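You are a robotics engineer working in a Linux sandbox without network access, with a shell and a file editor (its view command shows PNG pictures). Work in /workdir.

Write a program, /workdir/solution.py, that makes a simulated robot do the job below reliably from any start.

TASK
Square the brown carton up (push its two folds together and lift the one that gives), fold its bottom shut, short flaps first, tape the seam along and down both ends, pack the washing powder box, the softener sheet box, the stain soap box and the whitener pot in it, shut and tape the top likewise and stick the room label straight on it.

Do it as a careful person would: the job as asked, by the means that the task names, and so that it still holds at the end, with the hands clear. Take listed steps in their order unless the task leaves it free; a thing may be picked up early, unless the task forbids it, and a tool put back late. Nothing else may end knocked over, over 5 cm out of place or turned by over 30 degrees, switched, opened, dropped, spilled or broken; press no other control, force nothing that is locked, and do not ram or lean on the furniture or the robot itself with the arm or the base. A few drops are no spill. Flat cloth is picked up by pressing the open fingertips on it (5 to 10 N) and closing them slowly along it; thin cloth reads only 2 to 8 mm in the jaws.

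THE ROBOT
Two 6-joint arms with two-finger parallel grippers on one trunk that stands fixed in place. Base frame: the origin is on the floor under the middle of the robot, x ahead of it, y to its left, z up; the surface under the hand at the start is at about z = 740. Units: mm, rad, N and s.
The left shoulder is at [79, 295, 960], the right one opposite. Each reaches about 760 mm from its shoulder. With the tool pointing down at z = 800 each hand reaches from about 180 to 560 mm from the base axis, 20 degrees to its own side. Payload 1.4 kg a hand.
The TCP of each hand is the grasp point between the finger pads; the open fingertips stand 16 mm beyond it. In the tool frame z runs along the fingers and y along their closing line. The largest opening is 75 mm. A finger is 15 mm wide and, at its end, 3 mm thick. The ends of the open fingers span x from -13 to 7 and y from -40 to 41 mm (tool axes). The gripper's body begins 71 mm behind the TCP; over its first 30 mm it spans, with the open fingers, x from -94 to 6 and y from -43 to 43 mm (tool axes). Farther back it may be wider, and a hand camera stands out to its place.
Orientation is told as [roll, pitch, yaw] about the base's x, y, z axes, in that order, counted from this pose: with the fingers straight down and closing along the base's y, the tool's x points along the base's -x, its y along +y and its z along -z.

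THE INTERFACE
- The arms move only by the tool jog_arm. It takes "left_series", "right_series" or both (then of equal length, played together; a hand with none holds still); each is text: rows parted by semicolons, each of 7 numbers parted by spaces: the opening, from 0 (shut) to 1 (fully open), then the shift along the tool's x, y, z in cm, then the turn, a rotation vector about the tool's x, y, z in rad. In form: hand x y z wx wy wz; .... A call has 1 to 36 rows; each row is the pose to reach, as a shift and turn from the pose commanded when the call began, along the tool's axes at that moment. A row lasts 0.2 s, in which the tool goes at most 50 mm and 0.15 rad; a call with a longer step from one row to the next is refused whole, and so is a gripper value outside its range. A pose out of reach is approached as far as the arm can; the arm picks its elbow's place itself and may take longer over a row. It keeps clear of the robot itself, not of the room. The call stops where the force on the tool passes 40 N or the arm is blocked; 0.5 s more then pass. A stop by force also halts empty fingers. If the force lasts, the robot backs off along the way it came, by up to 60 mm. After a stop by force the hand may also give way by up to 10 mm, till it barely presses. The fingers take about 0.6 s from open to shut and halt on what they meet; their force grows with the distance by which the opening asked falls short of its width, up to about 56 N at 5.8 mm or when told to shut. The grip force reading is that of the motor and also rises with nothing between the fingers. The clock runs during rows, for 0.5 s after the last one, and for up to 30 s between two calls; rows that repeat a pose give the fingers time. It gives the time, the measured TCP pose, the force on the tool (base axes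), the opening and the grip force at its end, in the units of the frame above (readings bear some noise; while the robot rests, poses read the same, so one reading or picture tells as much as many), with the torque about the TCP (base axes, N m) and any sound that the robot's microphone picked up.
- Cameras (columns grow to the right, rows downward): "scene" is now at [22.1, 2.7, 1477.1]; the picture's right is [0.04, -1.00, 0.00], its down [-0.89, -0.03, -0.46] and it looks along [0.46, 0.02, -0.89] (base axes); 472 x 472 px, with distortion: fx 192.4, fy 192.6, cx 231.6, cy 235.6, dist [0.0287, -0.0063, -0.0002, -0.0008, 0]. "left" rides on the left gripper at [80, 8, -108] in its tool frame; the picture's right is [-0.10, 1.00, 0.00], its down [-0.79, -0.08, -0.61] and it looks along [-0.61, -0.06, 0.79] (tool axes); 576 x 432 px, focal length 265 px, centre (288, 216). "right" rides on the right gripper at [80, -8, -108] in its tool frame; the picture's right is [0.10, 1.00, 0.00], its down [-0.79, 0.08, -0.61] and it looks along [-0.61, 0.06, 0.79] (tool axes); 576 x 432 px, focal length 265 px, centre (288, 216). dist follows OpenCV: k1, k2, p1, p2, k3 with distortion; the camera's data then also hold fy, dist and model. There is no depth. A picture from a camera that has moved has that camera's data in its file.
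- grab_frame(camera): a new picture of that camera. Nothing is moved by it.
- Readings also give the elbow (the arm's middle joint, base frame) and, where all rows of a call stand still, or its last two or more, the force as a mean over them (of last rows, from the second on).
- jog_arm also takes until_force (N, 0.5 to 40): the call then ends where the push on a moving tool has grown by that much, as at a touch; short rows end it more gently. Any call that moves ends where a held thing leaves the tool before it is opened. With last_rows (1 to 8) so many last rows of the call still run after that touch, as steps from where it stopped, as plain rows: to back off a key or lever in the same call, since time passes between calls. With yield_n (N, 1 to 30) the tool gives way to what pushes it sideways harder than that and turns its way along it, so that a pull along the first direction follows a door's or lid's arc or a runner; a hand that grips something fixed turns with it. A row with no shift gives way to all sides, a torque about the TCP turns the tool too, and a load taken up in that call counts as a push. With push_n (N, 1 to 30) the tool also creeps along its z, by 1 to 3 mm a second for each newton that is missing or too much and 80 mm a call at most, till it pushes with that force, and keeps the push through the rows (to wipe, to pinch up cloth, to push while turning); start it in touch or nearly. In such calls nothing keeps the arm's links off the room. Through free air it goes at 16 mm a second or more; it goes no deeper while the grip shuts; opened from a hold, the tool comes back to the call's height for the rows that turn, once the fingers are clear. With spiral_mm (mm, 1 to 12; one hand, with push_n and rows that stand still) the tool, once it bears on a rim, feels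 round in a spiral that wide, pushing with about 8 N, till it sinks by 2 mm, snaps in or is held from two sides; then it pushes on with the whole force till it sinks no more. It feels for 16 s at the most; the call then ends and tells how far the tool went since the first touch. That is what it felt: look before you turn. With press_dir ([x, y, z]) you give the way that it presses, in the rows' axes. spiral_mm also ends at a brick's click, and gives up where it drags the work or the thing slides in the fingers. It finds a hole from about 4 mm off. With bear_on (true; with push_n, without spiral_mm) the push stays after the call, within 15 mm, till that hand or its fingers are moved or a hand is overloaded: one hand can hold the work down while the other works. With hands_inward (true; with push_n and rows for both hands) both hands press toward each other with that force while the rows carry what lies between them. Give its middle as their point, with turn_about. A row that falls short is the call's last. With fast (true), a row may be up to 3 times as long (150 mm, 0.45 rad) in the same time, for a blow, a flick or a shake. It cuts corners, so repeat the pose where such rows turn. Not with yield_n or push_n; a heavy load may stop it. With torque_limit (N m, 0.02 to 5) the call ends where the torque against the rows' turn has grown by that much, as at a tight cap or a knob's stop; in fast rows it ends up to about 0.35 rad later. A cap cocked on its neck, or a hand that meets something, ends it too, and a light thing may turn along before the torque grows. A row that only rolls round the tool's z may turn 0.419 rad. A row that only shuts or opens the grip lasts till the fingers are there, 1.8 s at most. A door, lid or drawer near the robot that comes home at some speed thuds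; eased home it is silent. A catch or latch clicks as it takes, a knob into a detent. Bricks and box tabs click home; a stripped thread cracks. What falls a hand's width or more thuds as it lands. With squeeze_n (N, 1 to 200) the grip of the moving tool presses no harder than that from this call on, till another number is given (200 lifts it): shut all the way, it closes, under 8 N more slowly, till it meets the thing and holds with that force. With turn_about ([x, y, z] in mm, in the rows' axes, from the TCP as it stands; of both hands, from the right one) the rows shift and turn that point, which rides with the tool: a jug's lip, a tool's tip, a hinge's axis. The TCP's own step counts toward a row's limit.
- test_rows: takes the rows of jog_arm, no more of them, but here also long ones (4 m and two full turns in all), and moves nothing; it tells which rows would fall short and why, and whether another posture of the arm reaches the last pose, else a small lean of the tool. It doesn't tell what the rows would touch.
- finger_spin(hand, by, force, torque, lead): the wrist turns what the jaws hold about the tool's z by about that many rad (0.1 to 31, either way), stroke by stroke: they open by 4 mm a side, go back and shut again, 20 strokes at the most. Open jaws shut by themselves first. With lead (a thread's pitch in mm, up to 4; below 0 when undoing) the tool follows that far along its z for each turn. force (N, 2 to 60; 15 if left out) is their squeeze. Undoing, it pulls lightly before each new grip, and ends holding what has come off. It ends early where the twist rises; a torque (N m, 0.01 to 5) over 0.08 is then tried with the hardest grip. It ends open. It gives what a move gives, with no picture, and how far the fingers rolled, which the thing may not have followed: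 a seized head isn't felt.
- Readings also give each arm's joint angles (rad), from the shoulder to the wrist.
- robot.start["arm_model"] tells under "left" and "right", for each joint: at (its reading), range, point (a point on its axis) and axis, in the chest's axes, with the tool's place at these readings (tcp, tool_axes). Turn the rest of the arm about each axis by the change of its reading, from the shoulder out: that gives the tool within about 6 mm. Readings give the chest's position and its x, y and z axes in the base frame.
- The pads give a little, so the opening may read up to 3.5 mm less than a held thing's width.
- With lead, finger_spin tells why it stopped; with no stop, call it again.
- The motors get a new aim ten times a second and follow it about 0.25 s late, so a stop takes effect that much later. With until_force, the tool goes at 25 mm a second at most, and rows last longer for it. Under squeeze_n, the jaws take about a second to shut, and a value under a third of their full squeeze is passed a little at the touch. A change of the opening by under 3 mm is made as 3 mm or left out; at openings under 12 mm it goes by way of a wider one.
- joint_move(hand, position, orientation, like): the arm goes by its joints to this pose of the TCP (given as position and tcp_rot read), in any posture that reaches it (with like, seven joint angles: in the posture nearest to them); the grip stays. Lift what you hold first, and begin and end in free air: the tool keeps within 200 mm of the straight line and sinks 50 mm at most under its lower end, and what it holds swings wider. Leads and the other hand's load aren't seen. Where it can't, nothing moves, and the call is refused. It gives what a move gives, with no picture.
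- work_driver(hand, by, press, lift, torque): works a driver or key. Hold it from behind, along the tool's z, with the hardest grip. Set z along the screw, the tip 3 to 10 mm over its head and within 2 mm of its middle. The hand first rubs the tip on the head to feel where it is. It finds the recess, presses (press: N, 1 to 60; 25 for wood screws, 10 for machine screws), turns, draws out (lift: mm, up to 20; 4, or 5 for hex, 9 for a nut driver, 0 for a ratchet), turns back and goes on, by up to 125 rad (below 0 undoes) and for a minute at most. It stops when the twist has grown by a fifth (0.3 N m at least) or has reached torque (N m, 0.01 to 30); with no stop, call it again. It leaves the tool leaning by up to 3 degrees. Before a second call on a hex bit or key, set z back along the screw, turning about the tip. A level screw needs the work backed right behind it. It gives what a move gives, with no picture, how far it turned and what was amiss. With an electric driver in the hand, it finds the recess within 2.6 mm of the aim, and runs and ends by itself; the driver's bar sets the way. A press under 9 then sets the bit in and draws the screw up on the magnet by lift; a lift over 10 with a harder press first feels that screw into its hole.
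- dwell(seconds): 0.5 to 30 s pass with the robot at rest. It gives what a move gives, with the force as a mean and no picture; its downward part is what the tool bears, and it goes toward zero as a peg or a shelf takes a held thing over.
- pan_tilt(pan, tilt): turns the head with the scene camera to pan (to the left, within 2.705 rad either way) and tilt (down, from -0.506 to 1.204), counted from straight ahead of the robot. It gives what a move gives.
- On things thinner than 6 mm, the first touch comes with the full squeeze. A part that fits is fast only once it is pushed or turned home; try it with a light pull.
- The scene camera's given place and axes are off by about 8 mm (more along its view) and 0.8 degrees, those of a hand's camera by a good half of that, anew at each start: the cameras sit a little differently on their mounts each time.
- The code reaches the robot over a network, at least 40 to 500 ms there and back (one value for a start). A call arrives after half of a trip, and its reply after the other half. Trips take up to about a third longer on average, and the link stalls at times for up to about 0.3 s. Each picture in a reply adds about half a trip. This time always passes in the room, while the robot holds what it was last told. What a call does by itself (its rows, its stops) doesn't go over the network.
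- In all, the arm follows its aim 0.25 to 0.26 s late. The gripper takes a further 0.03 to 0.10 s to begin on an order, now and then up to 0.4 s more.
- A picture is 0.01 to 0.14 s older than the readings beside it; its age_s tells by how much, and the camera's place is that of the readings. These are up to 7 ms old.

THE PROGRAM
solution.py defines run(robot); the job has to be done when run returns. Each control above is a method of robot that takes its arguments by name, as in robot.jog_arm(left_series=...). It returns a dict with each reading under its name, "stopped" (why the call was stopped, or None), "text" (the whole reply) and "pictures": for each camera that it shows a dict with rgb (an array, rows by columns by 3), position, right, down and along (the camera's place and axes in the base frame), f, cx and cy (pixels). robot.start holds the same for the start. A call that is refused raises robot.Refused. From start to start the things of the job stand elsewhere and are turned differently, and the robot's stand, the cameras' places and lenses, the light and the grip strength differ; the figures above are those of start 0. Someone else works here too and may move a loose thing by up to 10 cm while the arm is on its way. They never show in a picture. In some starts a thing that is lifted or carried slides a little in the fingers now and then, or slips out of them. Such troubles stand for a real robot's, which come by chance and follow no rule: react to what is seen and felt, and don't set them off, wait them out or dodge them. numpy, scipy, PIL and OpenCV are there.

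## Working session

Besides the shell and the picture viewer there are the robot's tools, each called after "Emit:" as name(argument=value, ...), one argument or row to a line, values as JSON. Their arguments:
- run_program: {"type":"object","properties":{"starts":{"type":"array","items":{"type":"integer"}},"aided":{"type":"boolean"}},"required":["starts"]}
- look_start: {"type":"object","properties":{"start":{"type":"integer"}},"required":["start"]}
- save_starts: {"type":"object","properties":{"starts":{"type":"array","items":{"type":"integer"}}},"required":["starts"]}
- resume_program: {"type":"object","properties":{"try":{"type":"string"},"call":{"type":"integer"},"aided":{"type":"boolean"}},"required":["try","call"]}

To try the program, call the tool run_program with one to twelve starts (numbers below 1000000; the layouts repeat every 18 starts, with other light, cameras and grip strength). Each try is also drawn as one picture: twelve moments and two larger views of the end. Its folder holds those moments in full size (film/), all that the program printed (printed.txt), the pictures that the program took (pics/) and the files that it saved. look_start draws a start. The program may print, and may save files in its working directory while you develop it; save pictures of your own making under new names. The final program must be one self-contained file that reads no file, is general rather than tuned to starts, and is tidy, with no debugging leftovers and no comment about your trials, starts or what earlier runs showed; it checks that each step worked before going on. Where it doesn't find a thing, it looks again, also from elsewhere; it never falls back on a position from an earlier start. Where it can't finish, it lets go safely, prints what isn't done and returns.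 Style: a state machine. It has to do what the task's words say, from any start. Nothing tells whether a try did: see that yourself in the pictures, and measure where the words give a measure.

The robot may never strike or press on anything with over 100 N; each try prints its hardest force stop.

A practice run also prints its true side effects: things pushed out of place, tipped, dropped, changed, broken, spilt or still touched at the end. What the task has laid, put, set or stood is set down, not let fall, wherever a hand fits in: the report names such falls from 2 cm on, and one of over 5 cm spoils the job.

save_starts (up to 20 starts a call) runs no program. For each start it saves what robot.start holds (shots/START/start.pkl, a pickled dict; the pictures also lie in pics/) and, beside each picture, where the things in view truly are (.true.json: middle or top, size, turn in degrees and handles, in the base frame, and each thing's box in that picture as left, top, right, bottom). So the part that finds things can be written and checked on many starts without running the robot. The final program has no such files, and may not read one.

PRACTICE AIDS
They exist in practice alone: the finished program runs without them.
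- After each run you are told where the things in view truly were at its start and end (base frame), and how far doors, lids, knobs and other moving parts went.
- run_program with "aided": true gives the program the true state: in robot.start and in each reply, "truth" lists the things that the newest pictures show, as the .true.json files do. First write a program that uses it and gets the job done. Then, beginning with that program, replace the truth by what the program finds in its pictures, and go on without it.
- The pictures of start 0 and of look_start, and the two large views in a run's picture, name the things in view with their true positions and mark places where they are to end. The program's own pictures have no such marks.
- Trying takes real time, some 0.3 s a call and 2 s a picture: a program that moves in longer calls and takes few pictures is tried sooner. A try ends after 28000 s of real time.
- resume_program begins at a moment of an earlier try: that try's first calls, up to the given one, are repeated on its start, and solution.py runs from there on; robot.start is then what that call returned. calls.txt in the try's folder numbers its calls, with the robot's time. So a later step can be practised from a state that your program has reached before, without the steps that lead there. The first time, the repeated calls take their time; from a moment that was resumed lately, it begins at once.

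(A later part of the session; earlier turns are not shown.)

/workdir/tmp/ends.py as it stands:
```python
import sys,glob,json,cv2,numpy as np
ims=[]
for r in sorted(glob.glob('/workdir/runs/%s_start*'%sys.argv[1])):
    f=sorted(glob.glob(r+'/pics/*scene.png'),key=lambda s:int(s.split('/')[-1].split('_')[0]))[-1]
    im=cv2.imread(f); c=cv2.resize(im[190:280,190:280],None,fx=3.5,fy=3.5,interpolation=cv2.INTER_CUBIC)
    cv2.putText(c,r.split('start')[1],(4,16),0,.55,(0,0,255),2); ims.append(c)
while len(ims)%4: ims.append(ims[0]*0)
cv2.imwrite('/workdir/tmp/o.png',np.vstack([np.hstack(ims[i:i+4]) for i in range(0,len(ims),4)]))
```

Emit:
run_program(
  starts=[148,149,150,151,152,153,154,155,156,157,158,159],
)

```text
start 148: the program ran to its end; ended at 1326 s after 685 calls; force stops 0; side effects: none; picture: runs/162_start148/film.png
truly, at the start (base frame, mm): brown carton middle [338.0, -48.0, 742.0], turned -110.0 degrees; washing powder box middle [328.0, 229.0, 760.0], turned 9.0 degrees; brown carton inside top [299.0, -34.0, 818.0], turned -110.0 degrees; softener sheet box middle [315.0, 313.0, 757.0], turned 9.0 degrees; stain soap box middle [259.0, 397.0, 757.0], turned 9.0 degrees; whitener pot middle [344.0, 410.0, 764.0], turned 9.0 degrees; room label middle [580.0, -457.0, 815.0], turned -79.0 degrees; brown carton left bottom flap middle [273.0, 13.0, 748.0], turned to 0.0 degrees (shut 90.0, open 0.0); brown carton front bottom flap middle [257.0, -19.0, 742.0], turned to 0.0 degrees (shut 90.0, open 0.0); goods tray middle [315.0, 316.0, 746.0], turned 9.0 degrees; brown carton left wall middle [350.0, -15.0, 748.0], turned to 2.0 degrees (shut 90.0, open 0.0); brown carton back bottom flap middle [206.0, -160.0,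 751.0], turned to 0.0 degrees (shut 90.0, open 0.0); brown carton back wall middle [287.0, -189.0, 751.0], turned to 178.0 degrees (shut 90.0, open 0.0); brown carton left top flap middle [428.0, -43.0, 748.0], turned to 0.0 degrees (shut 90.0, open 0.0); brown carton front top flap middle [419.0, -78.0, 742.0], turned to 0.0 degrees (shut 90.0, open 0.0); brown carton back top flap middle [368.0, -219.0, 751.0], turned to 0.0 degrees (shut 90.0, open 0.0)
truly, at the end (base frame, mm): brown carton middle [422.0, 29.0, 790.0], turned -14.0 degrees; washing powder box middle [399.0, -8.0, 762.0], turned -13.0 degrees; softener sheet box middle [384.0, -76.0, 759.0], turned -10.0 degrees; stain soap box middle [385.0, -78.0, 785.0], turned 78.0 degrees; whitener pot middle [397.0, -9.0, 798.0], turned 25.0 degrees; room label middle [417.0, -17.0, 840.0], turned -104.0 degrees; red tape gun middle [344.0, -453.0, 769.0], turned -10.0 degrees; goods tray middle [315.0, 316.0, 746.0], turned 9.0 degrees; label feeder middle [606.0, -452.0, 777.0], turned -79.0 degrees; brown carton back wall middle [393.0, -122.0, 790.0], turned to 92.6 degrees (shut 90.0, open 0.0)
truly, parts that move: brown carton left bottom flap turns from 90 (shut) to 0 (open) degrees: 0 at the start, -18.5 to 158.3 on the way, 89.7 at the end; brown carton front bottom flap turns from 90 (shut) to 0 (open) degrees: 0 at the start, -13.8 to 90.5 on the way, 90 at the end; brown carton left wall turns from 90 (shut) to 0 (open) degrees: 2 at the start, 2 to 135 on the way, 87.4 at the end; brown carton back bottom flap turns from 90 (shut) to 0 (open) degrees: 0 at the start, -1.7 to 90.5 on the way, 90 at the end; brown carton back wall turns from 90 (shut) to 0 (open) degrees: 178 at the start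, 45 to 178 on the way, 92.6 at the end; brown carton left top flap turns from 90 (shut) to 0 (open) degrees: 0 at the start, -100.4 to 100.2 on the way, 90 at the end; brown carton front top flap turns from 90 (shut) to 0 (open) degrees: 0 at the start, -1.6 to 90.4 on the way, 90.3 at the end; brown carton back top flap turns from 90 (shut) to 0 (open) degrees: 0 at the start, 0 to 90.4 on the way, 90.2 at the end
The job is done.

start 149: the program ran to its end; ended at 1319 s after 729 calls; force stops 0; side effects: none; picture: runs/162_start149/film.png
truly, at the start (base frame, mm): brown carton middle [438.0, 42.0, 742.0], turned -90.0 degrees; washing powder box middle [526.0, 293.0, 760.0], turned -87.0 degrees; brown carton inside top [396.0, 42.0, 818.0], turned -90.0 degrees; softener sheet box middle [611.0, 298.0, 757.0], turned -87.0 degrees; stain soap box middle [699.0, 347.0, 757.0], turned -87.0 degrees; whitener pot middle [704.0, 261.0, 764.0], turned -87.0 degrees; room label middle [691.0, -411.0, 815.0], turned -71.0 degrees; brown carton back bottom flap middle [350.0, -107.0, 751.0], turned to 0.0 degrees (shut 90.0, open 0.0); brown carton back wall middle [437.0, -108.0, 751.0], turned to 178.0 degrees (shut 90.0, open 0.0); brown carton front bottom flap middle [352.0, 43.0, 742.0], turned to 0.0 degrees (shut 90.0, open 0.0); brown carton left bottom flap middle [356.0, 78.0, 748.0], turned to 0.0 degrees (shut 90.0, open 0.0); brown carton back top flap middle [523.0, -109.0, 751.0], turned to 0.0 degrees (shut 90.0, open 0.0); brown carton left wall middle [438.0, 77.0, 748.0], turned to 2.0 degrees (shut 90.0, open 0.0); brown carton front top flap middle [524.0, 41.0, 742.0], turned to 0.0 degrees (shut 90.0, open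 0.0); brown carton left top flap middle [521.0, 76.0, 748.0], turned to 0.0 degrees (shut 90.0, open 0.0); red tape gun middle [457.0, -425.0, 769.0], turned 21.0 degrees
truly, at the end (base frame, mm): brown carton middle [413.0, 39.0, 790.0], turned -13.0 degrees; washing powder box middle [387.0, 0.0, 762.0], turned -14.0 degrees; softener sheet box middle [375.0, -69.0, 759.0], turned -15.0 degrees; stain soap box middle [369.0, -67.0, 785.0], turned -107.0 degrees; whitener pot middle [387.0, -6.0, 798.0], turned -82.0 degrees; room label middle [410.0, -4.0, 840.0], turned -103.0 degrees; red tape gun middle [457.0, -426.0, 769.0], turned 21.0 degrees; brown carton back wall middle [384.0, -112.0, 790.0], turned to 92.6 degrees (shut 90.0, open 0.0)
truly, parts that move: brown carton back bottom flap turns from 90 (shut) to 0 (open) degrees: 0 at the start, -0.8 to 90.4 on the way, 90 at the end; brown carton back wall turns from 90 (shut) to 0 (open) degrees: 178 at the start, 45 to 178 on the way, 92.6 at the end; brown carton front bottom flap turns from 90 (shut) to 0 (open) degrees: 0 at the start, -14.7 to 90.4 on the way, 90 at the end; brown carton left bottom flap turns from 90 (shut) to 0 (open) degrees: 0 at the start, -19.1 to 147.3 on the way, 89.7 at the end; brown carton back top flap turns from 90 (shut) to 0 (open) degrees: 0 at the start, -0.2 to 90.4 on the way, 90.3 at the end; brown carton left wall turns from 90 (shut) to 0 (open) degrees: 2 at the start, 2 to 135 on the way, 87.4 at the end; brown carton front top flap turns from 90 (shut) to 0 (open) degrees: 0 at the start, -1.3 to 90.3 on the way, 90.2 at the end; brown carton left top flap turns from 90 (shut) to 0 (open) degrees: 0 at the start, -100.8 to 100 on the way, 89.9 at the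 end
take_gun: the gun slipped out of the hand
pick_good: a finger came down on the stain soap box
pick_good: a finger came down on the stain soap box
The job is done.

start 150: the program ran to its end; ended at 1392 s after 670 calls; force stops 0; side effects: none; picture: runs/162_start150/film.png
truly, at the start (base frame, mm): brown carton middle [427.0, 5.0, 742.0], turned -79.0 degrees; washing powder box middle [561.0, 439.0, 760.0], turned 159.0 degrees; brown carton inside top [386.0, -3.0, 818.0], turned -79.0 degrees; softener sheet box middle [530.0, 360.0, 757.0], turned 159.0 degrees; stain soap box middle [537.0, 259.0, 757.0], turned 159.0 degrees; whitener pot middle [457.0, 290.0, 764.0], turned 159.0 degrees; room label middle [658.0, -393.0, 815.0], turned -113.0 degrees; brown carton front bottom flap middle [343.0, -12.0, 742.0], turned to 0.0 degrees (shut 90.0, open 0.0); brown carton left bottom flap middle [340.0, 23.0, 748.0], turned to 0.0 degrees (shut 90.0, open 0.0); brown carton back bottom flap middle [373.0, -159.0, 751.0], turned to 0.0 degrees (shut 90.0, open 0.0); brown carton left wall middle [420.0, 40.0, 748.0], turned to 2.0 degrees (shut 90.0, open 0.0); brown carton back wall middle [457.0, -142.0, 751.0], turned to 178.0 degrees (shut 90.0, open 0.0); brown carton left top flap middle [501.0, 56.0, 748.0], turned to 0.0 degrees (shut 90.0, open 0.0); brown carton front top flap middle [512.0, 23.0, 742.0], turned to 0.0 degrees (shut 90.0, open 0.0); brown carton back top flap middle [542.0, -124.0, 751.0], turned to 0.0 degrees (shut 90.0, open 0.0); red tape gun middle [399.0, -333.0, 769.0], turned 8.0 degrees
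truly, at the end (base frame, mm): brown carton middle [426.0, 31.0, 790.0], turned -16.0 degrees; washing powder box middle [399.0, -7.0, 762.0], turned 167.0 degrees; softener sheet box middle [383.0, -75.0, 759.0], turned 165.0 degrees; stain soap box middle [386.0, -76.0, 785.0], turned 77.0 degrees; whitener pot middle [400.0, -10.0, 798.0], turned 175.0 degrees; room label middle [423.0, -14.0, 840.0], turned -109.0 degrees; red tape gun middle [395.0, -331.0, 769.0], turned 7.0 degrees; goods tray middle [529.0, 357.0, 746.0], turned 159.0 degrees; brown carton back wall middle [388.0, -118.0, 790.0], turned to 92.6 degrees (shut 90.0, open 0.0)
truly, parts that move: brown carton front bottom flap turns from 90 (shut) to 0 (open) degrees: 0 at the start, -13.8 to 90.4 on the way, 90 at the end; brown carton left bottom flap turns from 90 (shut) to 0 (open) degrees: 0 at the start, -19 to 156.9 on the way, 89.7 at the end; brown carton back bottom flap turns from 90 (shut) to 0 (open) degrees: 0 at the start, -2.6 to 90.4 on the way, 90 at the end; brown carton left wall turns from 90 (shut) to 0 (open) degrees: 2 at the start, 2 to 135 on the way, 87.4 at the end; brown carton back wall turns from 90 (shut) to 0 (open) degrees: 178 at the start, 45 to 178 on the way, 92.6 at the end; brown carton left top flap turns from 90 (shut) to 0 (open) degrees: 0 at the start, -100 to 100.3 on the way, 90 at the end; brown carton front top flap turns from 90 (shut) to 0 (open) degrees: 0 at the start, -1.5 to 90.3 on the way, 90.3 at the end; brown carton back top flap turns from 90 (shut) to 0 (open) degrees: 0 at the start, 0 to 90.3 on the way, 90.2 at the end
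The job is done.

start 151: the program ran to its end; ended at 1302 s after 680 calls; force stops 0; side effects: none; picture: runs/162_start151/film.png
truly, at the start (base frame, mm): brown carton middle [410.0, -59.0, 742.0], turned -76.0 degrees; washing powder box middle [344.0, 316.0, 760.0], turned -125.0 degrees; brown carton inside top [369.0, -69.0, 818.0], turned -76.0 degrees; softener sheet box middle [413.0, 267.0, 757.0], turned -125.0 degrees; stain soap box middle [512.0, 249.0, 757.0], turned -125.0 degrees; whitener pot middle [463.0, 179.0, 764.0], turned -125.0 degrees; room label middle [641.0, -505.0, 815.0], turned -79.0 degrees; brown carton front bottom flap middle [326.0, -79.0, 742.0], turned to 0.0 degrees (shut 90.0, open 0.0); brown carton left bottom flap middle [322.0, -44.0, 748.0], turned to 0.0 degrees (shut 90.0, open 0.0); brown carton back bottom flap middle [362.0, -225.0, 751.0], turned to 0.0 degrees (shut 90.0, open 0.0); brown carton left wall middle [402.0, -25.0, 748.0], turned to 2.0 degrees (shut 90.0, open 0.0); brown carton back wall middle [446.0, -204.0, 751.0], turned to 178.0 degrees (shut 90.0, open 0.0); brown carton left top flap middle [482.0, -5.0, 748.0], turned to 0.0 degrees (shut 90.0, open 0.0); brown carton front top flap middle [494.0, -38.0, 742.0], turned to 0.0 degrees (shut 90.0, open 0.0); brown carton back top flap middle [530.0, -184.0, 751.0], turned to 0.0 degrees (shut 90.0, open 0.0); goods tray middle [416.0, 265.0, 746.0], turned -125.0 degrees
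truly, at the end (base frame, mm): brown carton middle [429.0, 39.0, 790.0], turned -17.0 degrees; washing powder box middle [403.0, 6.0, 762.0], turned 165.0 degrees; softener sheet box middle [387.0, -65.0, 759.0], turned 166.0 degrees; stain soap box middle [389.0, -64.0, 785.0], turned -105.0 degrees; whitener pot middle [404.0, 2.0, 798.0], turned -128.0 degrees; room label middle [426.0, -9.0, 840.0], turned -109.0 degrees; red tape gun middle [414.0, -403.0, 769.0], turned -6.0 degrees; goods tray middle [416.0, 265.0, 746.0], turned -125.0 degrees
truly, parts that move: brown carton front bottom flap turns from 90 (shut) to 0 (open) degrees: 0 at the start, -13.4 to 90.4 on the way, 90 at the end; brown carton left bottom flap turns from 90 (shut) to 0 (open) degrees: 0 at the start, -18.5 to 159.3 on the way, 89.7 at the end; brown carton back bottom flap turns from 90 (shut) to 0 (open) degrees: 0 at the start, -1.9 to 90.4 on the way, 90 at the end; brown carton left wall turns from 90 (shut) to 0 (open) degrees: 2 at the start, 2 to 135 on the way, 87.6 at the end; brown carton back wall turns from 90 (shut) to 0 (open) degrees: 178 at the start, 45 to 178 on the way, 92.4 at the end; brown carton left top flap turns from 90 (shut) to 0 (open) degrees: 0 at the start, -101.4 to 100.2 on the way, 90 at the end; brown carton front top flap turns from 90 (shut) to 0 (open) degrees: 0 at the start, -2.2 to 90.4 on the way, 90.3 at the end; brown carton back top flap turns from 90 (shut) to 0 (open) degrees: 0 at the start, -0.1 to 90.3 on the way, 90.2 at the end
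The job is done.

start 152: the program ran to its end; ended at 1174 s after 676 calls; force stops 0; side effects: none; picture: runs/162_start152/film.png
truly, at the start (base frame, mm): brown carton middle [295.0, 4.0, 742.0], turned -113.0 degrees; washing powder box middle [421.0, 340.0, 760.0], turned 116.0 degrees; brown carton inside top [256.0, 20.0, 818.0], turned -113.0 degrees; softener sheet box middle [344.0, 303.0, 757.0], turned 116.0 degrees; stain soap box middle [281.0, 224.0, 757.0], turned 116.0 degrees; whitener pot middle [244.0, 301.0, 764.0], turned 116.0 degrees; room label middle [549.0, -405.0, 815.0], turned -91.0 degrees; brown carton left wall middle [309.0, 36.0, 748.0], turned to 2.0 degrees (shut 90.0, open 0.0); goods tray middle [341.0, 301.0, 746.0], turned 116.0 degrees; brown carton left bottom flap middle [233.0, 68.0, 748.0], turned to 0.0 degrees (shut 90.0, open 0.0); brown carton front bottom flap middle [216.0, 37.0, 742.0], turned to 0.0 degrees (shut 90.0, open 0.0); brown carton left top flap middle [385.0, 4.0, 748.0], turned to 0.0 degrees (shut 90.0, open 0.0); brown carton front top flap middle [375.0, -30.0, 742.0], turned to 0.0 degrees (shut 90.0, open 0.0); brown carton back wall middle [236.0, -134.0, 751.0], turned to 178.0 degrees (shut 90.0, open 0.0); brown carton back bottom flap middle [157.0, -100.0, 751.0], turned to 0.0 degrees (shut 90.0, open 0.0); brown carton back top flap middle [316.0, -168.0, 751.0], turned to 0.0 degrees (shut 90.0, open 0.0)
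truly, at the end (base frame, mm): brown carton middle [398.0, 30.0, 790.0], turned -16.0 degrees; washing powder box middle [371.0, -3.0, 762.0], turned 166.0 degrees; softener sheet box middle [357.0, -76.0, 759.0], turned 166.0 degrees; stain soap box middle [359.0, -73.0, 785.0], turned 80.0 degrees; whitener pot middle [375.0, -8.0, 798.0], turned -167.0 degrees; room label middle [393.0, -18.0, 840.0], turned -109.0 degrees; red tape gun middle [322.0, -406.0, 769.0], turned 2.0 degrees; goods tray middle [342.0, 301.0, 746.0], turned 116.0 degrees; label feeder middle [575.0, -405.0, 777.0], turned -91.0 degrees
truly, parts that move: brown carton left wall turns from 90 (shut) to 0 (open) degrees: 2 at the start, 2 to 135 on the way, 87.8 at the end; brown carton left bottom flap turns from 90 (shut) to 0 (open) degrees: 0 at the start, -18.9 to 151.1 on the way, 89.7 at the end; brown carton front bottom flap turns from 90 (shut) to 0 (open) degrees: 0 at the start, -12 to 90.4 on the way, 90 at the end; brown carton left top flap turns from 90 (shut) to 0 (open) degrees: 0 at the start, -101 to 115.9 on the way, 90 at the end; brown carton front top flap turns from 90 (shut) to 0 (open) degrees: 0 at the start, -3.1 to 90.3 on the way, 90.3 at the end; brown carton back wall turns from 90 (shut) to 0 (open) degrees: 178 at the start, 45 to 178 on the way, 92.2 at the end; brown carton back bottom flap turns from 90 (shut) to 0 (open) degrees: 0 at the start, -3.5 to 90.4 on the way, 90 at the end; brown carton back top flap turns from 90 (shut) to 0 (open) degrees: 0 at the start, -0.1 to 90.4 on the way, 90.3 at the end
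The job is done.

start 153: the program ran to its end; ended at 1274 s after 683 calls; force stops 0; side effects: none; picture: runs/162_start153/film.png
truly, at the start (base frame, mm): brown carton middle [299.0, 5.0, 742.0], turned -90.0 degrees; washing powder box middle [227.0, 293.0, 760.0], turned -71.0 degrees; brown carton inside top [257.0, 5.0, 818.0], turned -90.0 degrees; softener sheet box middle [307.0, 320.0, 757.0], turned -71.0 degrees; stain soap box middle [379.0, 390.0, 757.0], turned -71.0 degrees; whitener pot middle [407.0, 309.0, 764.0], turned -71.0 degrees; room label middle [519.0, -370.0, 815.0], turned -90.0 degrees; brown carton left wall middle [299.0, 40.0, 748.0], turned to 2.0 degrees (shut 90.0, open 0.0); brown carton left bottom flap middle [217.0, 40.0, 748.0], turned to 0.0 degrees (shut 90.0, open 0.0); brown carton front bottom flap middle [213.0, 5.0, 742.0], turned to 0.0 degrees (shut 90.0, open 0.0); brown carton left top flap middle [382.0, 40.0, 748.0], turned to 0.0 degrees (shut 90.0, open 0.0); brown carton front top flap middle [386.0, 5.0, 742.0], turned to 0.0 degrees (shut 90.0, open 0.0); brown carton back wall middle [299.0, -145.0, 751.0], turned to 178.0 degrees (shut 90.0, open 0.0); brown carton back bottom flap middle [213.0, -145.0, 751.0], turned to 0.0 degrees (shut 90.0, open 0.0); goods tray middle [310.0, 321.0, 746.0], turned -71.0 degrees; brown carton back top flap middle [386.0, -145.0, 751.0], turned to 0.0 degrees (shut 90.0, open 0.0)
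truly, at the end (base frame, mm): brown carton middle [414.0, 44.0, 790.0], turned -15.0 degrees; washing powder box middle [392.0, 13.0, 762.0], turned -15.0 degrees; brown carton inside top [394.0, -30.0, 748.0], turned -15.0 degrees; softener sheet box middle [374.0, -55.0, 759.0], turned -16.0 degrees; stain soap box middle [376.0, -58.0, 785.0], turned -105.0 degrees; whitener pot middle [395.0, 8.0, 798.0], turned -56.0 degrees; room label middle [405.0, 0.0, 840.0], turned -106.0 degrees; red tape gun middle [332.0, -387.0, 769.0], turned -8.0 degrees; goods tray middle [310.0, 321.0, 746.0], turned -71.0 degrees; label feeder middle [545.0, -370.0, 777.0], turned -90.0 degrees
truly, parts that move: brown carton left wall turns from 90 (shut) to 0 (open) degrees: 2 at the start, 2 to 135 on the way, 89.4 at the end; brown carton left bottom flap turns from 90 (shut) to 0 (open) degrees: 0 at the start, -19.3 to 146.6 on the way, 89.7 at the end; brown carton front bottom flap turns from 90 (shut) to 0 (open) degrees: 0 at the start, -14.8 to 90.4 on the way, 90 at the end; brown carton left top flap turns from 90 (shut) to 0 (open) degrees: 0 at the start, -99.8 to 115.9 on the way, 90 at the end; brown carton front top flap turns from 90 (shut) to 0 (open) degrees: 0 at the start, -2.6 to 90.3 on the way, 90.3 at the end; brown carton back wall turns from 90 (shut) to 0 (open) degrees: 178 at the start, 45 to 178 on the way, 90.6 at the end; brown carton back bottom flap turns from 90 (shut) to 0 (open) degrees: 0 at the start, -2.3 to 90.3 on the way, 90 at the end; brown carton back top flap turns from 90 (shut) to 0 (open) degrees: 0 at the start, 0 to 90.3 on the way, 90.2 at the end
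The job is done.

start 154: the program ran to its end; ended at 1427 s after 809 calls; force stops 0; side effects: none; picture: runs/162_start154/film.png
truly, at the start (base frame, mm): brown carton middle [440.0, -88.0, 742.0], turned -70.0 degrees; washing powder box middle [458.0, 327.0, 760.0], turned -125.0 degrees; brown carton inside top [401.0, -102.0, 818.0], turned -70.0 degrees; softener sheet box middle [528.0, 278.0, 757.0], turned -125.0 degrees; stain soap box middle [627.0, 260.0, 757.0], turned -125.0 degrees; whitener pot middle [577.0, 190.0, 764.0], turned -125.0 degrees; room label middle [722.0, -501.0, 815.0], turned -92.0 degrees; brown carton front bottom flap middle [359.0, -118.0, 742.0], turned to 0.0 degrees (shut 90.0, open 0.0); brown carton left bottom flap middle [351.0, -84.0, 748.0], turned to 0.0 degrees (shut 90.0, open 0.0); brown carton back bottom flap middle [412.0, -258.0, 751.0], turned to 0.0 degrees (shut 90.0, open 0.0); brown carton left wall middle [428.0, -55.0, 748.0], turned to 2.0 degrees (shut 90.0, open 0.0); brown carton back wall middle [493.0, -228.0, 751.0], turned to 178.0 degrees (shut 90.0, open 0.0); brown carton front top flap middle [521.0, -57.0, 742.0], turned to 0.0 degrees (shut 90.0, open 0.0); brown carton left top flap middle [505.0, -26.0, 748.0], turned to 0.0 degrees (shut 90.0, open 0.0); brown carton back top flap middle [574.0, -198.0, 751.0], turned to 0.0 degrees (shut 90.0, open 0.0); red tape gun middle [492.0, -486.0, 769.0], turned 4.0 degrees
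truly, at the end (base frame, mm): brown carton middle [411.0, 37.0, 790.0], turned -19.0 degrees; washing powder box middle [386.0, 7.0, 762.0], turned 163.0 degrees; softener sheet box middle [366.0, -64.0, 759.0], turned 165.0 degrees; stain soap box middle [362.0, -63.0, 785.0], turned -106.0 degrees; whitener pot middle [389.0, 3.0, 798.0], turned -134.0 degrees; room label middle [405.0, -10.0, 840.0], turned -110.0 degrees; red tape gun middle [490.0, -486.0, 769.0], turned 4.0 degrees; goods tray middle [530.0, 276.0, 746.0], turned -125.0 degrees
truly, parts that move: brown carton front bottom flap turns from 90 (shut) to 0 (open) degrees: 0 at the start, -13.7 to 90.3 on the way, 90 at the end; brown carton left bottom flap turns from 90 (shut) to 0 (open) degrees: 0 at the start, -18.1 to 151.2 on the way, 89.7 at the end; brown carton back bottom flap turns from 90 (shut) to 0 (open) degrees: 0 at the start, -2.3 to 90.3 on the way, 90 at the end; brown carton left wall turns from 90 (shut) to 0 (open) degrees: 2 at the start, 2 to 135 on the way, 87.4 at the end; brown carton back wall turns from 90 (shut) to 0 (open) degrees: 178 at the start, 45 to 178 on the way, 92.6 at the end; brown carton front top flap turns from 90 (shut) to 0 (open) degrees: 0 at the start, -1.7 to 90.4 on the way, 90.3 at the end; brown carton left top flap turns from 90 (shut) to 0 (open) degrees: 0 at the start, -98.2 to 114.4 on the way, 90 at the end; brown carton back top flap turns from 90 (shut) to 0 (open) degrees: 0 at the start, 0 to 90.4 on the way, 90.2 at the end
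tape_near_end: the tape does not run from end to end in one piece
The job is done.

start 155: the program ran to its end; ended at 1224 s after 694 calls; force stops 0; side effects: none; picture: runs/162_start155/film.png
truly, at the start (base frame, mm): brown carton middle [417.0, 17.0, 742.0], turned -82.0 degrees; washing powder box middle [493.0, 278.0, 760.0], turned 6.0 degrees; brown carton inside top [376.0, 11.0, 818.0], turned -82.0 degrees; softener sheet box middle [485.0, 363.0, 757.0], turned 6.0 degrees; stain soap box middle [433.0, 449.0, 757.0], turned 6.0 degrees; whitener pot middle [518.0, 457.0, 764.0], turned 6.0 degrees; room label middle [632.0, -403.0, 815.0], turned -91.0 degrees; brown carton front bottom flap middle [332.0, 4.0, 742.0], turned to 0.0 degrees (shut 90.0, open 0.0); brown carton left bottom flap middle [331.0, 40.0, 748.0], turned to 0.0 degrees (shut 90.0, open 0.0); brown carton back bottom flap middle [354.0, -144.0, 751.0], turned to 0.0 degrees (shut 90.0, open 0.0); brown carton left wall middle [412.0, 52.0, 748.0], turned to 2.0 degrees (shut 90.0, open 0.0); brown carton back wall middle [439.0, -131.0, 751.0], turned to 178.0 degrees (shut 90.0, open 0.0); brown carton left top flap middle [494.0, 64.0, 748.0], turned to 0.0 degrees (shut 90.0, open 0.0); brown carton front top flap middle [503.0, 29.0, 742.0], turned to 0.0 degrees (shut 90.0, open 0.0); brown carton back top flap middle [525.0, -119.0, 751.0], turned to 0.0 degrees (shut 90.0, open 0.0); goods tray middle [484.0, 366.0, 746.0], turned 6.0 degrees
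truly, at the end (base frame, mm): brown carton middle [430.0, 43.0, 790.0], turned -15.0 degrees; washing powder box middle [406.0, 10.0, 762.0], turned -15.0 degrees; softener sheet box middle [390.0, -61.0, 759.0], turned -13.0 degrees; stain soap box middle [383.0, -58.0, 785.0], turned 74.0 degrees; whitener pot middle [404.0, 6.0, 798.0], turned 5.0 degrees; room label middle [423.0, 0.0, 840.0], turned -107.0 degrees; red tape gun middle [412.0, -401.0, 769.0], turned 22.0 degrees; goods tray middle [484.0, 366.0, 746.0], turned 6.0 degrees; brown carton back wall middle [396.0, -106.0, 790.0], turned to 92.6 degrees (shut 90.0, open 0.0)
truly, parts that move: brown carton front bottom flap turns from 90 (shut) to 0 (open) degrees: 0 at the start, -14.8 to 90.5 on the way, 90 at the end; brown carton left bottom flap turns from 90 (shut) to 0 (open) degrees: 0 at the start, -19.1 to 156.4 on the way, 89.7 at the end; brown carton back bottom flap turns from 90 (shut) to 0 (open) degrees: 0 at the start, -1.5 to 90.4 on the way, 90 at the end; brown carton left wall turns from 90 (shut) to 0 (open) degrees: 2 at the start, 2 to 135 on the way, 87.4 at the end; brown carton back wall turns from 90 (shut) to 0 (open) degrees: 178 at the start, 45 to 178 on the way, 92.6 at the end; brown carton left top flap turns from 90 (shut) to 0 (open) degrees: 0 at the start, -101.7 to 100.2 on the way, 90 at the end; brown carton front top flap turns from 90 (shut) to 0 (open) degrees: 0 at the start, -1.4 to 90.4 on the way, 90.3 at the end; brown carton back top flap turns from 90 (shut) to 0 (open) degrees: 0 at the start, 0 to 90.4 on the way, 90.2 at the end
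The job is done.

start 156: the program ran to its end; ended at 1426 s after 758 calls; force stops 0; side effects: none; picture: runs/162_start156/film.png
truly, at the start (base frame, mm): washing powder box middle [558.0, 283.0, 760.0], turned 77.0 degrees; brown carton inside top [293.0, 19.0, 818.0], turned -97.0 degrees; softener sheet box middle [475.0, 302.0, 757.0], turned 77.0 degrees; stain soap box middle [377.0, 280.0, 757.0], turned 77.0 degrees; whitener pot middle [396.0, 364.0, 764.0], turned 77.0 degrees; room label middle [576.0, -403.0, 815.0], turned -82.0 degrees; brown carton front bottom flap middle [249.0, 24.0, 742.0], turned to 0.0 degrees (shut 90.0, open 0.0); brown carton back bottom flap middle [230.0, -124.0, 751.0], turned to 0.0 degrees (shut 90.0, open 0.0); brown carton left bottom flap middle [257.0, 59.0, 748.0], turned to 0.0 degrees (shut 90.0, open 0.0); brown carton back wall middle [316.0, -135.0, 751.0], turned to 178.0 degrees (shut 90.0, open 0.0); brown carton left wall middle [339.0, 48.0, 748.0], turned to 2.0 degrees (shut 90.0, open 0.0); brown carton front top flap middle [420.0, 3.0, 742.0], turned to 0.0 degrees (shut 90.0, open 0.0); brown carton back top flap middle [402.0, -146.0, 751.0], turned to 0.0 degrees (shut 90.0, open 0.0); brown carton left top flap middle [421.0, 38.0, 748.0], turned to 0.0 degrees (shut 90.0, open 0.0); goods tray middle [473.0, 302.0, 746.0], turned 77.0 degrees; red tape gun middle [341.0, -372.0, 769.0], turned -3.0 degrees
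truly, at the end (base frame, mm): brown carton middle [433.0, 34.0, 790.0], turned -13.0 degrees; washing powder box middle [409.0, 1.0, 762.0], turned 167.0 degrees; softener sheet box middle [394.0, -70.0, 759.0], turned 164.0 degrees; stain soap box middle [396.0, -71.0, 785.0], turned 75.0 degrees; whitener pot middle [412.0, -2.0, 798.0], turned 92.0 degrees; room label middle [429.0, -10.0, 840.0], turned -103.0 degrees; red tape gun middle [345.0, -373.0, 769.0], turned -2.0 degrees; goods tray middle [473.0, 302.0, 746.0], turned 77.0 degrees; label feeder middle [602.0, -399.0, 777.0], turned -82.0 degrees; brown carton back wall middle [404.0, -117.0, 790.0], turned to 92.6 degrees (shut 90.0, open 0.0)
truly, parts that move: brown carton front bottom flap turns from 90 (shut) to 0 (open) degrees: 0 at the start, -12.8 to 90.4 on the way, 90 at the end; brown carton back bottom flap turns from 90 (shut) to 0 (open) degrees: 0 at the start, -1.9 to 90.4 on the way, 90 at the end; brown carton left bottom flap turns from 90 (shut) to 0 (open) degrees: 0 at the start, -18.6 to 152.7 on the way, 89.7 at the end; brown carton back wall turns from 90 (shut) to 0 (open) degrees: 178 at the start, 45 to 178 on the way, 92.6 at the end; brown carton left wall turns from 90 (shut) to 0 (open) degrees: 2 at the start, 2 to 135 on the way, 87.4 at the end; brown carton front top flap turns from 90 (shut) to 0 (open) degrees: 0 at the start, -2.5 to 90.3 on the way, 90.2 at the end; brown carton back top flap turns from 90 (shut) to 0 (open) degrees: 0 at the start, -0.3 to 90.3 on the way, 90.2 at the end; brown carton left top flap turns from 90 (shut) to 0 (open) degrees: 0 at the start, -99.5 to 100.2 on the way, 89.9 at the end
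open_carton: a finger slipped over its fold
pick_good: a finger came down on the washing powder box
pick_good: the left hand cannot reach [573. 295. 863.]
take_gun: the gun slipped out of the hand
The job is done.

start 157: the program ran to its end; ended at 1425 s after 679 calls; force stops 0; side effects: none; picture: runs/162_start157/film.png
truly, at the start (base frame, mm): brown carton middle [390.0, -6.0, 742.0], turned -92.0 degrees; washing powder box middle [384.0, 212.0, 760.0], turned -20.0 degrees; brown carton inside top [348.0, -5.0, 818.0], turned -92.0 degrees; softener sheet box middle [413.0, 292.0, 757.0], turned -20.0 degrees; stain soap box middle [404.0, 392.0, 757.0], turned -20.0 degrees; whitener pot middle [485.0, 363.0, 764.0], turned -20.0 degrees; room label middle [628.0, -446.0, 815.0], turned -79.0 degrees; goods tray middle [414.0, 295.0, 746.0], turned -20.0 degrees; brown carton front bottom flap middle [304.0, -3.0, 742.0], turned to 0.0 degrees (shut 90.0, open 0.0); brown carton left bottom flap middle [309.0, 32.0, 748.0], turned to 0.0 degrees (shut 90.0, open 0.0); brown carton back bottom flap middle [299.0, -153.0, 751.0], turned to 0.0 degrees (shut 90.0, open 0.0); brown carton left wall middle [392.0, 29.0, 748.0], turned to 2.0 degrees (shut 90.0, open 0.0); brown carton back wall middle [385.0, -156.0, 751.0], turned to 178.0 degrees (shut 90.0, open 0.0); brown carton left top flap middle [474.0, 26.0, 748.0], turned to 0.0 degrees (shut 90.0, open 0.0); brown carton front top flap middle [477.0, -9.0, 742.0], turned to 0.0 degrees (shut 90.0, open 0.0); brown carton back top flap middle [471.0, -159.0, 751.0], turned to 0.0 degrees (shut 90.0, open 0.0)
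truly, at the end (base frame, mm): brown carton middle [420.0, 55.0, 790.0], turned -13.0 degrees; washing powder box middle [400.0, 17.0, 763.0], turned -15.0 degrees; softener sheet box middle [385.0, -52.0, 759.0], turned -13.0 degrees; stain soap box middle [394.0, -50.0, 785.0], turned -104.0 degrees; whitener pot middle [403.0, 15.0, 799.0], turned -10.0 degrees; room label middle [416.0, 11.0, 840.0], turned -103.0 degrees; red tape gun middle [401.0, -399.0, 769.0], turned 9.0 degrees; goods tray middle [414.0, 295.0, 746.0], turned -20.0 degrees
truly, parts that move: brown carton front bottom flap turns from 90 (shut) to 0 (open) degrees: 0 at the start, -13.6 to 90.4 on the way, 90 at the end; brown carton left bottom flap turns from 90 (shut) to 0 (open) degrees: 0 at the start, -18.9 to 150.6 on the way, 89.7 at the end; brown carton back bottom flap turns from 90 (shut) to 0 (open) degrees: 0 at the start, -1.5 to 90.4 on the way, 90 at the end; brown carton left wall turns from 90 (shut) to 0 (open) degrees: 2 at the start, 2 to 135 on the way, 87.4 at the end; brown carton back wall turns from 90 (shut) to 0 (open) degrees: 178 at the start, 45 to 178 on the way, 92.6 at the end; brown carton left top flap turns from 90 (shut) to 0 (open) degrees: 0 at the start, -99.7 to 124.2 on the way, 90 at the end; brown carton front top flap turns from 90 (shut) to 0 (open) degrees: 0 at the start, -2.6 to 90.4 on the way, 90.3 at the end; brown carton back top flap turns from 90 (shut) to 0 (open) degrees: 0 at the start, 0 to 90.3 on the way, 90.2 at the end
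The job is done.

start 158: the program ran to its end; ended at 1372 s after 670 calls; force stops 0; side effects: none; picture: runs/162_start158/film.png
truly, at the start (base frame, mm): brown carton middle [407.0, -31.0, 742.0], turned -95.0 degrees; washing powder box middle [547.0, 277.0, 760.0], turned 100.0 degrees; brown carton inside top [365.0, -28.0, 818.0], turned -95.0 degrees; softener sheet box middle [463.0, 263.0, 757.0], turned 100.0 degrees; stain soap box middle [381.0, 204.0, 757.0], turned 100.0 degrees; whitener pot middle [366.0, 289.0, 764.0], turned 100.0 degrees; room label middle [619.0, -370.0, 815.0], turned -90.0 degrees; brown carton back bottom flap middle [307.0, -173.0, 751.0], turned to 0.0 degrees (shut 90.0, open 0.0); brown carton front bottom flap middle [321.0, -24.0, 742.0], turned to 0.0 degrees (shut 90.0, open 0.0); brown carton left bottom flap middle [328.0, 11.0, 748.0], turned to 0.0 degrees (shut 90.0, open 0.0); brown carton back wall middle [393.0, -181.0, 751.0], turned to 178.0 degrees (shut 90.0, open 0.0); brown carton left wall middle [410.0, 4.0, 748.0], turned to 2.0 degrees (shut 90.0, open 0.0); goods tray middle [460.0, 262.0, 746.0], turned 100.0 degrees; brown carton back top flap middle [479.0, -188.0, 751.0], turned to 0.0 degrees (shut 90.0, open 0.0); brown carton front top flap middle [493.0, -39.0, 742.0], turned to 0.0 degrees (shut 90.0, open 0.0); brown carton left top flap middle [492.0, -4.0, 748.0], turned to 0.0 degrees (shut 90.0, open 0.0)
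truly, at the end (base frame, mm): brown carton middle [427.0, 67.0, 790.0], turned -20.0 degrees; washing powder box middle [407.0, 30.0, 763.0], turned 161.0 degrees; brown carton inside top [402.0, -6.0, 748.0], turned -20.0 degrees; softener sheet box middle [383.0, -36.0, 760.0], turned 161.0 degrees; stain soap box middle [380.0, -34.0, 786.0], turned 70.0 degrees; whitener pot middle [403.0, 29.0, 799.0], turned 109.0 degrees; room label middle [421.0, 22.0, 840.0], turned -110.0 degrees; red tape gun middle [414.0, -381.0, 769.0], turned 0.0 degrees; goods tray middle [460.0, 262.0, 746.0], turned 100.0 degrees
truly, parts that move: brown carton back bottom flap turns from 90 (shut) to 0 (open) degrees: 0 at the start, 0 to 90.8 on the way, 90 at the end; brown carton front bottom flap turns from 90 (shut) to 0 (open) degrees: 0 at the start, -13.4 to 90.9 on the way, 90 at the end; brown carton left bottom flap turns from 90 (shut) to 0 (open) degrees: 0 at the start, -18.5 to 160.3 on the way, 89.7 at the end; brown carton back wall turns from 90 (shut) to 0 (open) degrees: 178 at the start, 45 to 178 on the way, 90.7 at the end; brown carton left wall turns from 90 (shut) to 0 (open) degrees: 2 at the start, 2 to 135 on the way, 89.3 at the end; brown carton back top flap turns from 90 (shut) to 0 (open) degrees: 0 at the start, 0 to 90.4 on the way, 90.2 at the end; brown carton front top flap turns from 90 (shut) to 0 (open) degrees: 0 at the start, -2.3 to 90.4 on the way, 90.3 at the end; brown carton left top flap turns from 90 (shut) to 0 (open) degrees: 0 at the start, -100.7 to 116.1 on the way, 90 at the end
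The job is done.

start 159: the program ran to its end; ended at 1434 s after 810 calls; force stops 0; side effects: none; picture: runs/162_start159/film.png
truly, at the start (base frame, mm): brown carton middle [435.0, -13.0, 742.0], turned -88.0 degrees; washing powder box middle [415.0, 300.0, 760.0], turned -87.0 degrees; brown carton inside top [393.0, -14.0, 818.0], turned -88.0 degrees; softener sheet box middle [500.0, 305.0, 757.0], turned -87.0 degrees; stain soap box middle [588.0, 353.0, 757.0], turned -87.0 degrees; whitener pot middle [593.0, 267.0, 764.0], turned -87.0 degrees; room label middle [624.0, -381.0, 815.0], turned -94.0 degrees; brown carton front bottom flap middle [349.0, -16.0, 742.0], turned to 0.0 degrees (shut 90.0, open 0.0); brown carton back bottom flap middle [355.0, -166.0, 751.0], turned to 0.0 degrees (shut 90.0, open 0.0); brown carton left bottom flap middle [352.0, 19.0, 748.0], turned to 0.0 degrees (shut 90.0, open 0.0); brown carton back wall middle [441.0, -162.0, 751.0], turned to 178.0 degrees (shut 90.0, open 0.0); brown carton left wall middle [434.0, 22.0, 748.0], turned to 2.0 degrees (shut 90.0, open 0.0); goods tray middle [503.0, 305.0, 746.0], turned -87.0 degrees; brown carton front top flap middle [522.0, -9.0, 742.0], turned to 0.0 degrees (shut 90.0, open 0.0); brown carton left top flap middle [516.0, 26.0, 748.0], turned to 0.0 degrees (shut 90.0, open 0.0); brown carton back top flap middle [528.0, -159.0, 751.0], turned to 0.0 degrees (shut 90.0, open 0.0)
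truly, at the end (base frame, mm): brown carton middle [430.0, 23.0, 790.0], turned -15.0 degrees; washing powder box middle [410.0, -13.0, 763.0], turned -16.0 degrees; softener sheet box middle [394.0, -81.0, 760.0], turned -14.0 degrees; stain soap box middle [390.0, -77.0, 786.0], turned -106.0 degrees; whitener pot middle [408.0, -12.0, 799.0], turned -93.0 degrees; room label middle [428.0, -27.0, 840.0], turned -106.0 degrees; red tape gun middle [394.0, -386.0, 769.0], turned 8.0 degrees; goods tray middle [503.0, 305.0, 746.0], turned -87.0 degrees; brown carton back wall middle [394.0, -127.0, 790.0], turned to 91.5 degrees (shut 90.0, open 0.0)
truly, parts that move: brown carton front bottom flap turns from 90 (shut) to 0 (open) degrees: 0 at the start, -13.3 to 90.5 on the way, 90 at the end; brown carton back bottom flap turns from 90 (shut) to 0 (open) degrees: 0 at the start, -3.4 to 90.5 on the way, 90 at the end; brown carton left bottom flap turns from 90 (shut) to 0 (open) degrees: 0 at the start, -18.2 to 153.9 on the way, 89.7 at the end; brown carton back wall turns from 90 (shut) to 0 (open) degrees: 178 at the start, 45 to 178 on the way, 91.5 at the end; brown carton left wall turns from 90 (shut) to 0 (open) degrees: 2 at the start, 2 to 135 on the way, 88.5 at the end; brown carton front top flap turns from 90 (shut) to 0 (open) degrees: 0 at the start, -1.3 to 90.4 on the way, 90.3 at the end; brown carton left top flap turns from 90 (shut) to 0 (open) degrees: 0 at the start, -100.1 to 100.2 on the way, 90 at the end; brown carton back top flap turns from 90 (shut) to 0 (open) degrees: 0 at the start, -0.1 to 90.4 on the way, 90.2 at the end
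tape_near_end: the tape does not run from end to end in one piece
pick_good: the softener sheet box is not in the hand
The job is done.
```

```bash
cd /workdir && python tmp/ends.py 162 && cp tmp/o.png tmp/o1.png && python tmp/tapes.py 162; cat tmp/tapes.py | head -40
```

```text
"""tapes.py RUN: scene pictures with the carton on its end (found by its look) and at the end, brightened"""
import sys,glob,cv2,numpy as np
ref=None; ims=[]
def crop(f): return cv2.imread(f)[185:285,185:285]
def feat(im):
    im=im.astype(float); r=(im[...,2]-im[...,0])/(im.sum(2)+30); return cv2.GaussianBlur((r>0.06)*1.,(0,0),2)
for r in sorted(glob.glob('/workdir/runs/%s_start*'%sys.argv[1])):
    calls=[l.split() for l in open(r+'/calls.txt')]; grabs=[int(c[0]) for c in calls if c[-1]=='grab_frame']
    pics=sorted(glob.glob(r+'/pics/*.png'),key=lambda s:int(s.split('/')[-1].split('_')[0]))[3:]
    gaps=np.diff(grabs); pick=None
    for i in range(2,len(gaps)):
        if gaps[i-2]>=28 and gaps[i-1]>=24 and 17<=gaps[i]<=24 and 'right' in pics[i-2]: pick=i+1; break
    for f in ([pics[pick]] if pick else [pics[0]])+[[p for p in pics if 'scene' in p][-1]]:
        c=cv2.resize(crop(f),None,fx=2.4,fy=2.4,interpolation=cv2.INTER_CUBIC)
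        if len(ims)%2: c=(255*(c/255)**.55).astype(np.uint8)
        h=cv2.cvtColor(c,cv2.COLOR_BGR2HSV).astype(float); h[...,1]=np.clip(h[...,1]*(2.2 if len(ims)%2 else 1.3),0,255); c=cv2.cvtColor(h.astype(np.uint8),cv2.COLOR_HSV2BGR)
        cv2.putText(c,r.split('start')[1],(4,16),0,.55,(0,0,255),2); ims.append(c)
while len(ims)%6: ims.append(ims[0]*0)
cv2.imwrite('/workdir/tmp/o.png',np.vstack([np.hstack(ims[i:i+6]) for i in range(0,len(ims),6)]))
```

View /workdir/tmp/o1.png

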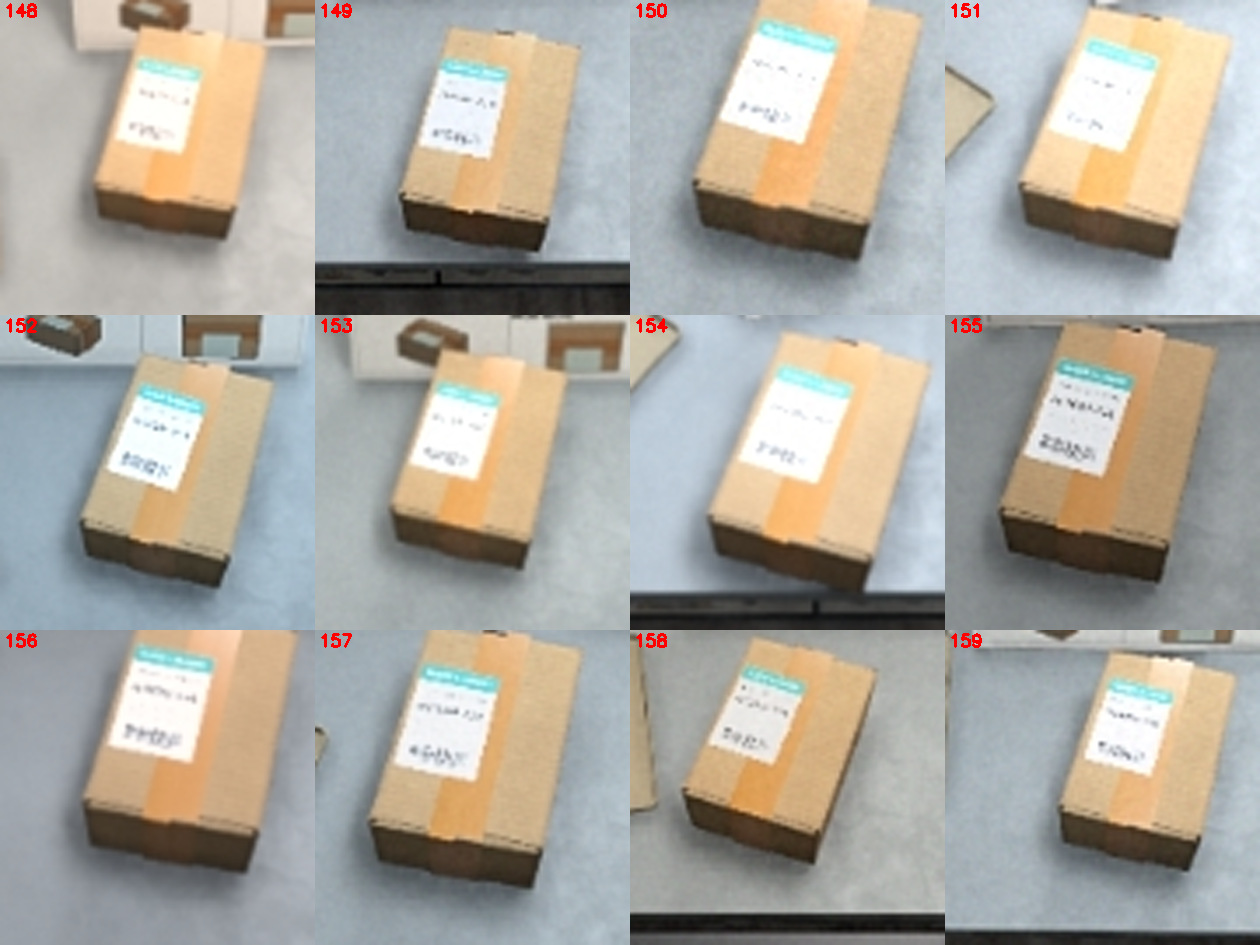

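View /workdir/tmp/o.png

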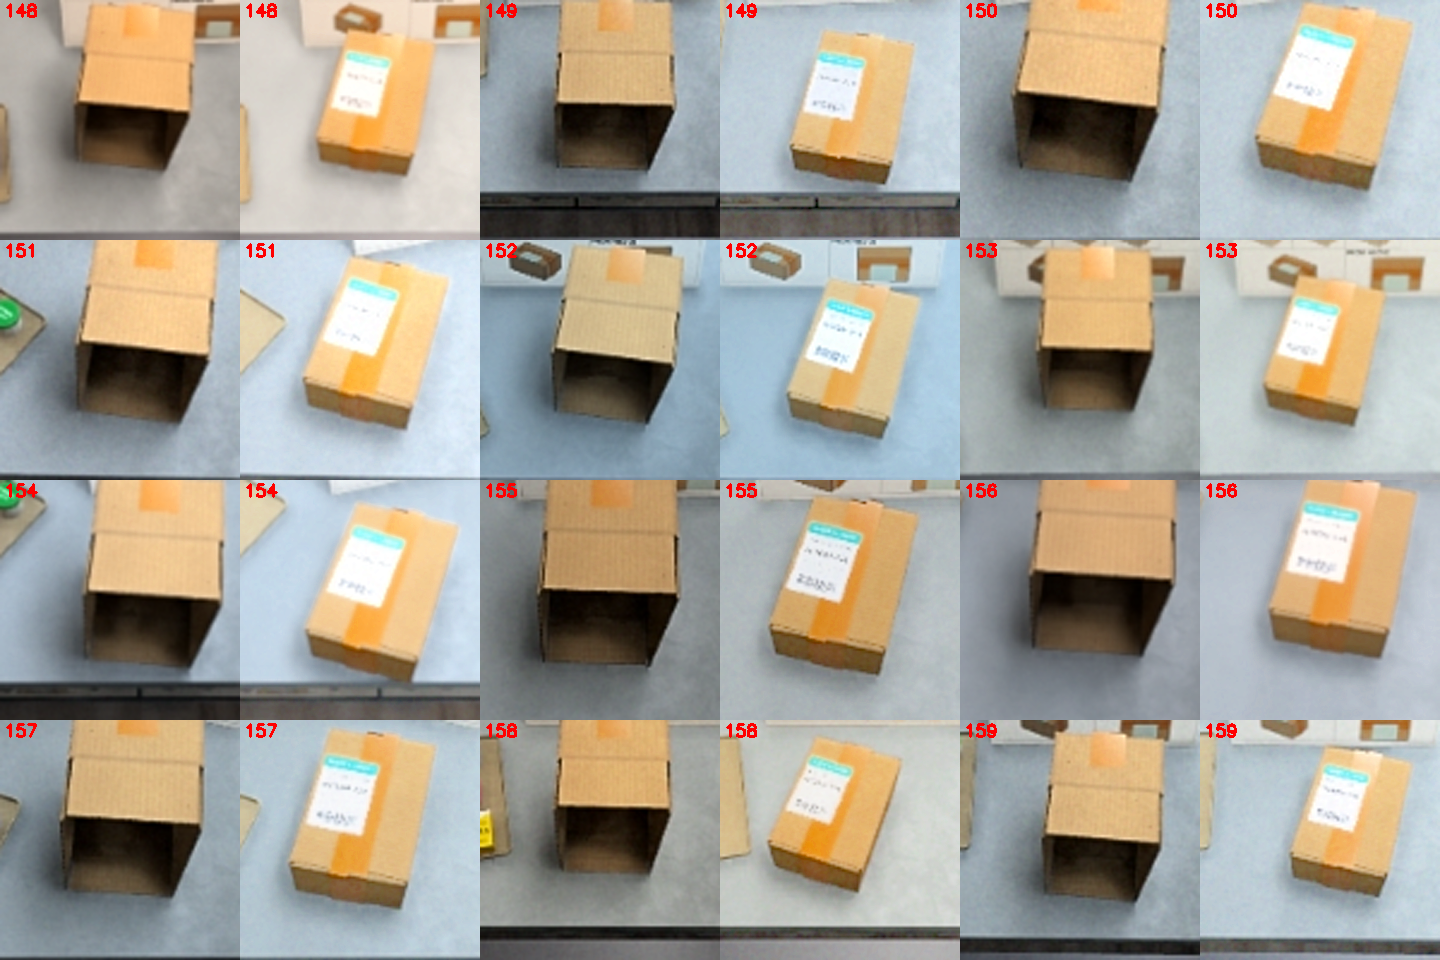

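```bash
cd /workdir && ls runs/162_start159/film/; python -c "
import cv2; print(cv2.imread('runs/162_start159/film.png').shape)"
```

```text
00_0s.png
01_86s.png
02_192s.png
03_376s.png
04_496s.png
05_681s.png
06_888s.png
07_1001s.png
08_1135s.png
09_1223s.png
10_1328s.png
11_1434s.png
(1000, 1280, 3)
```

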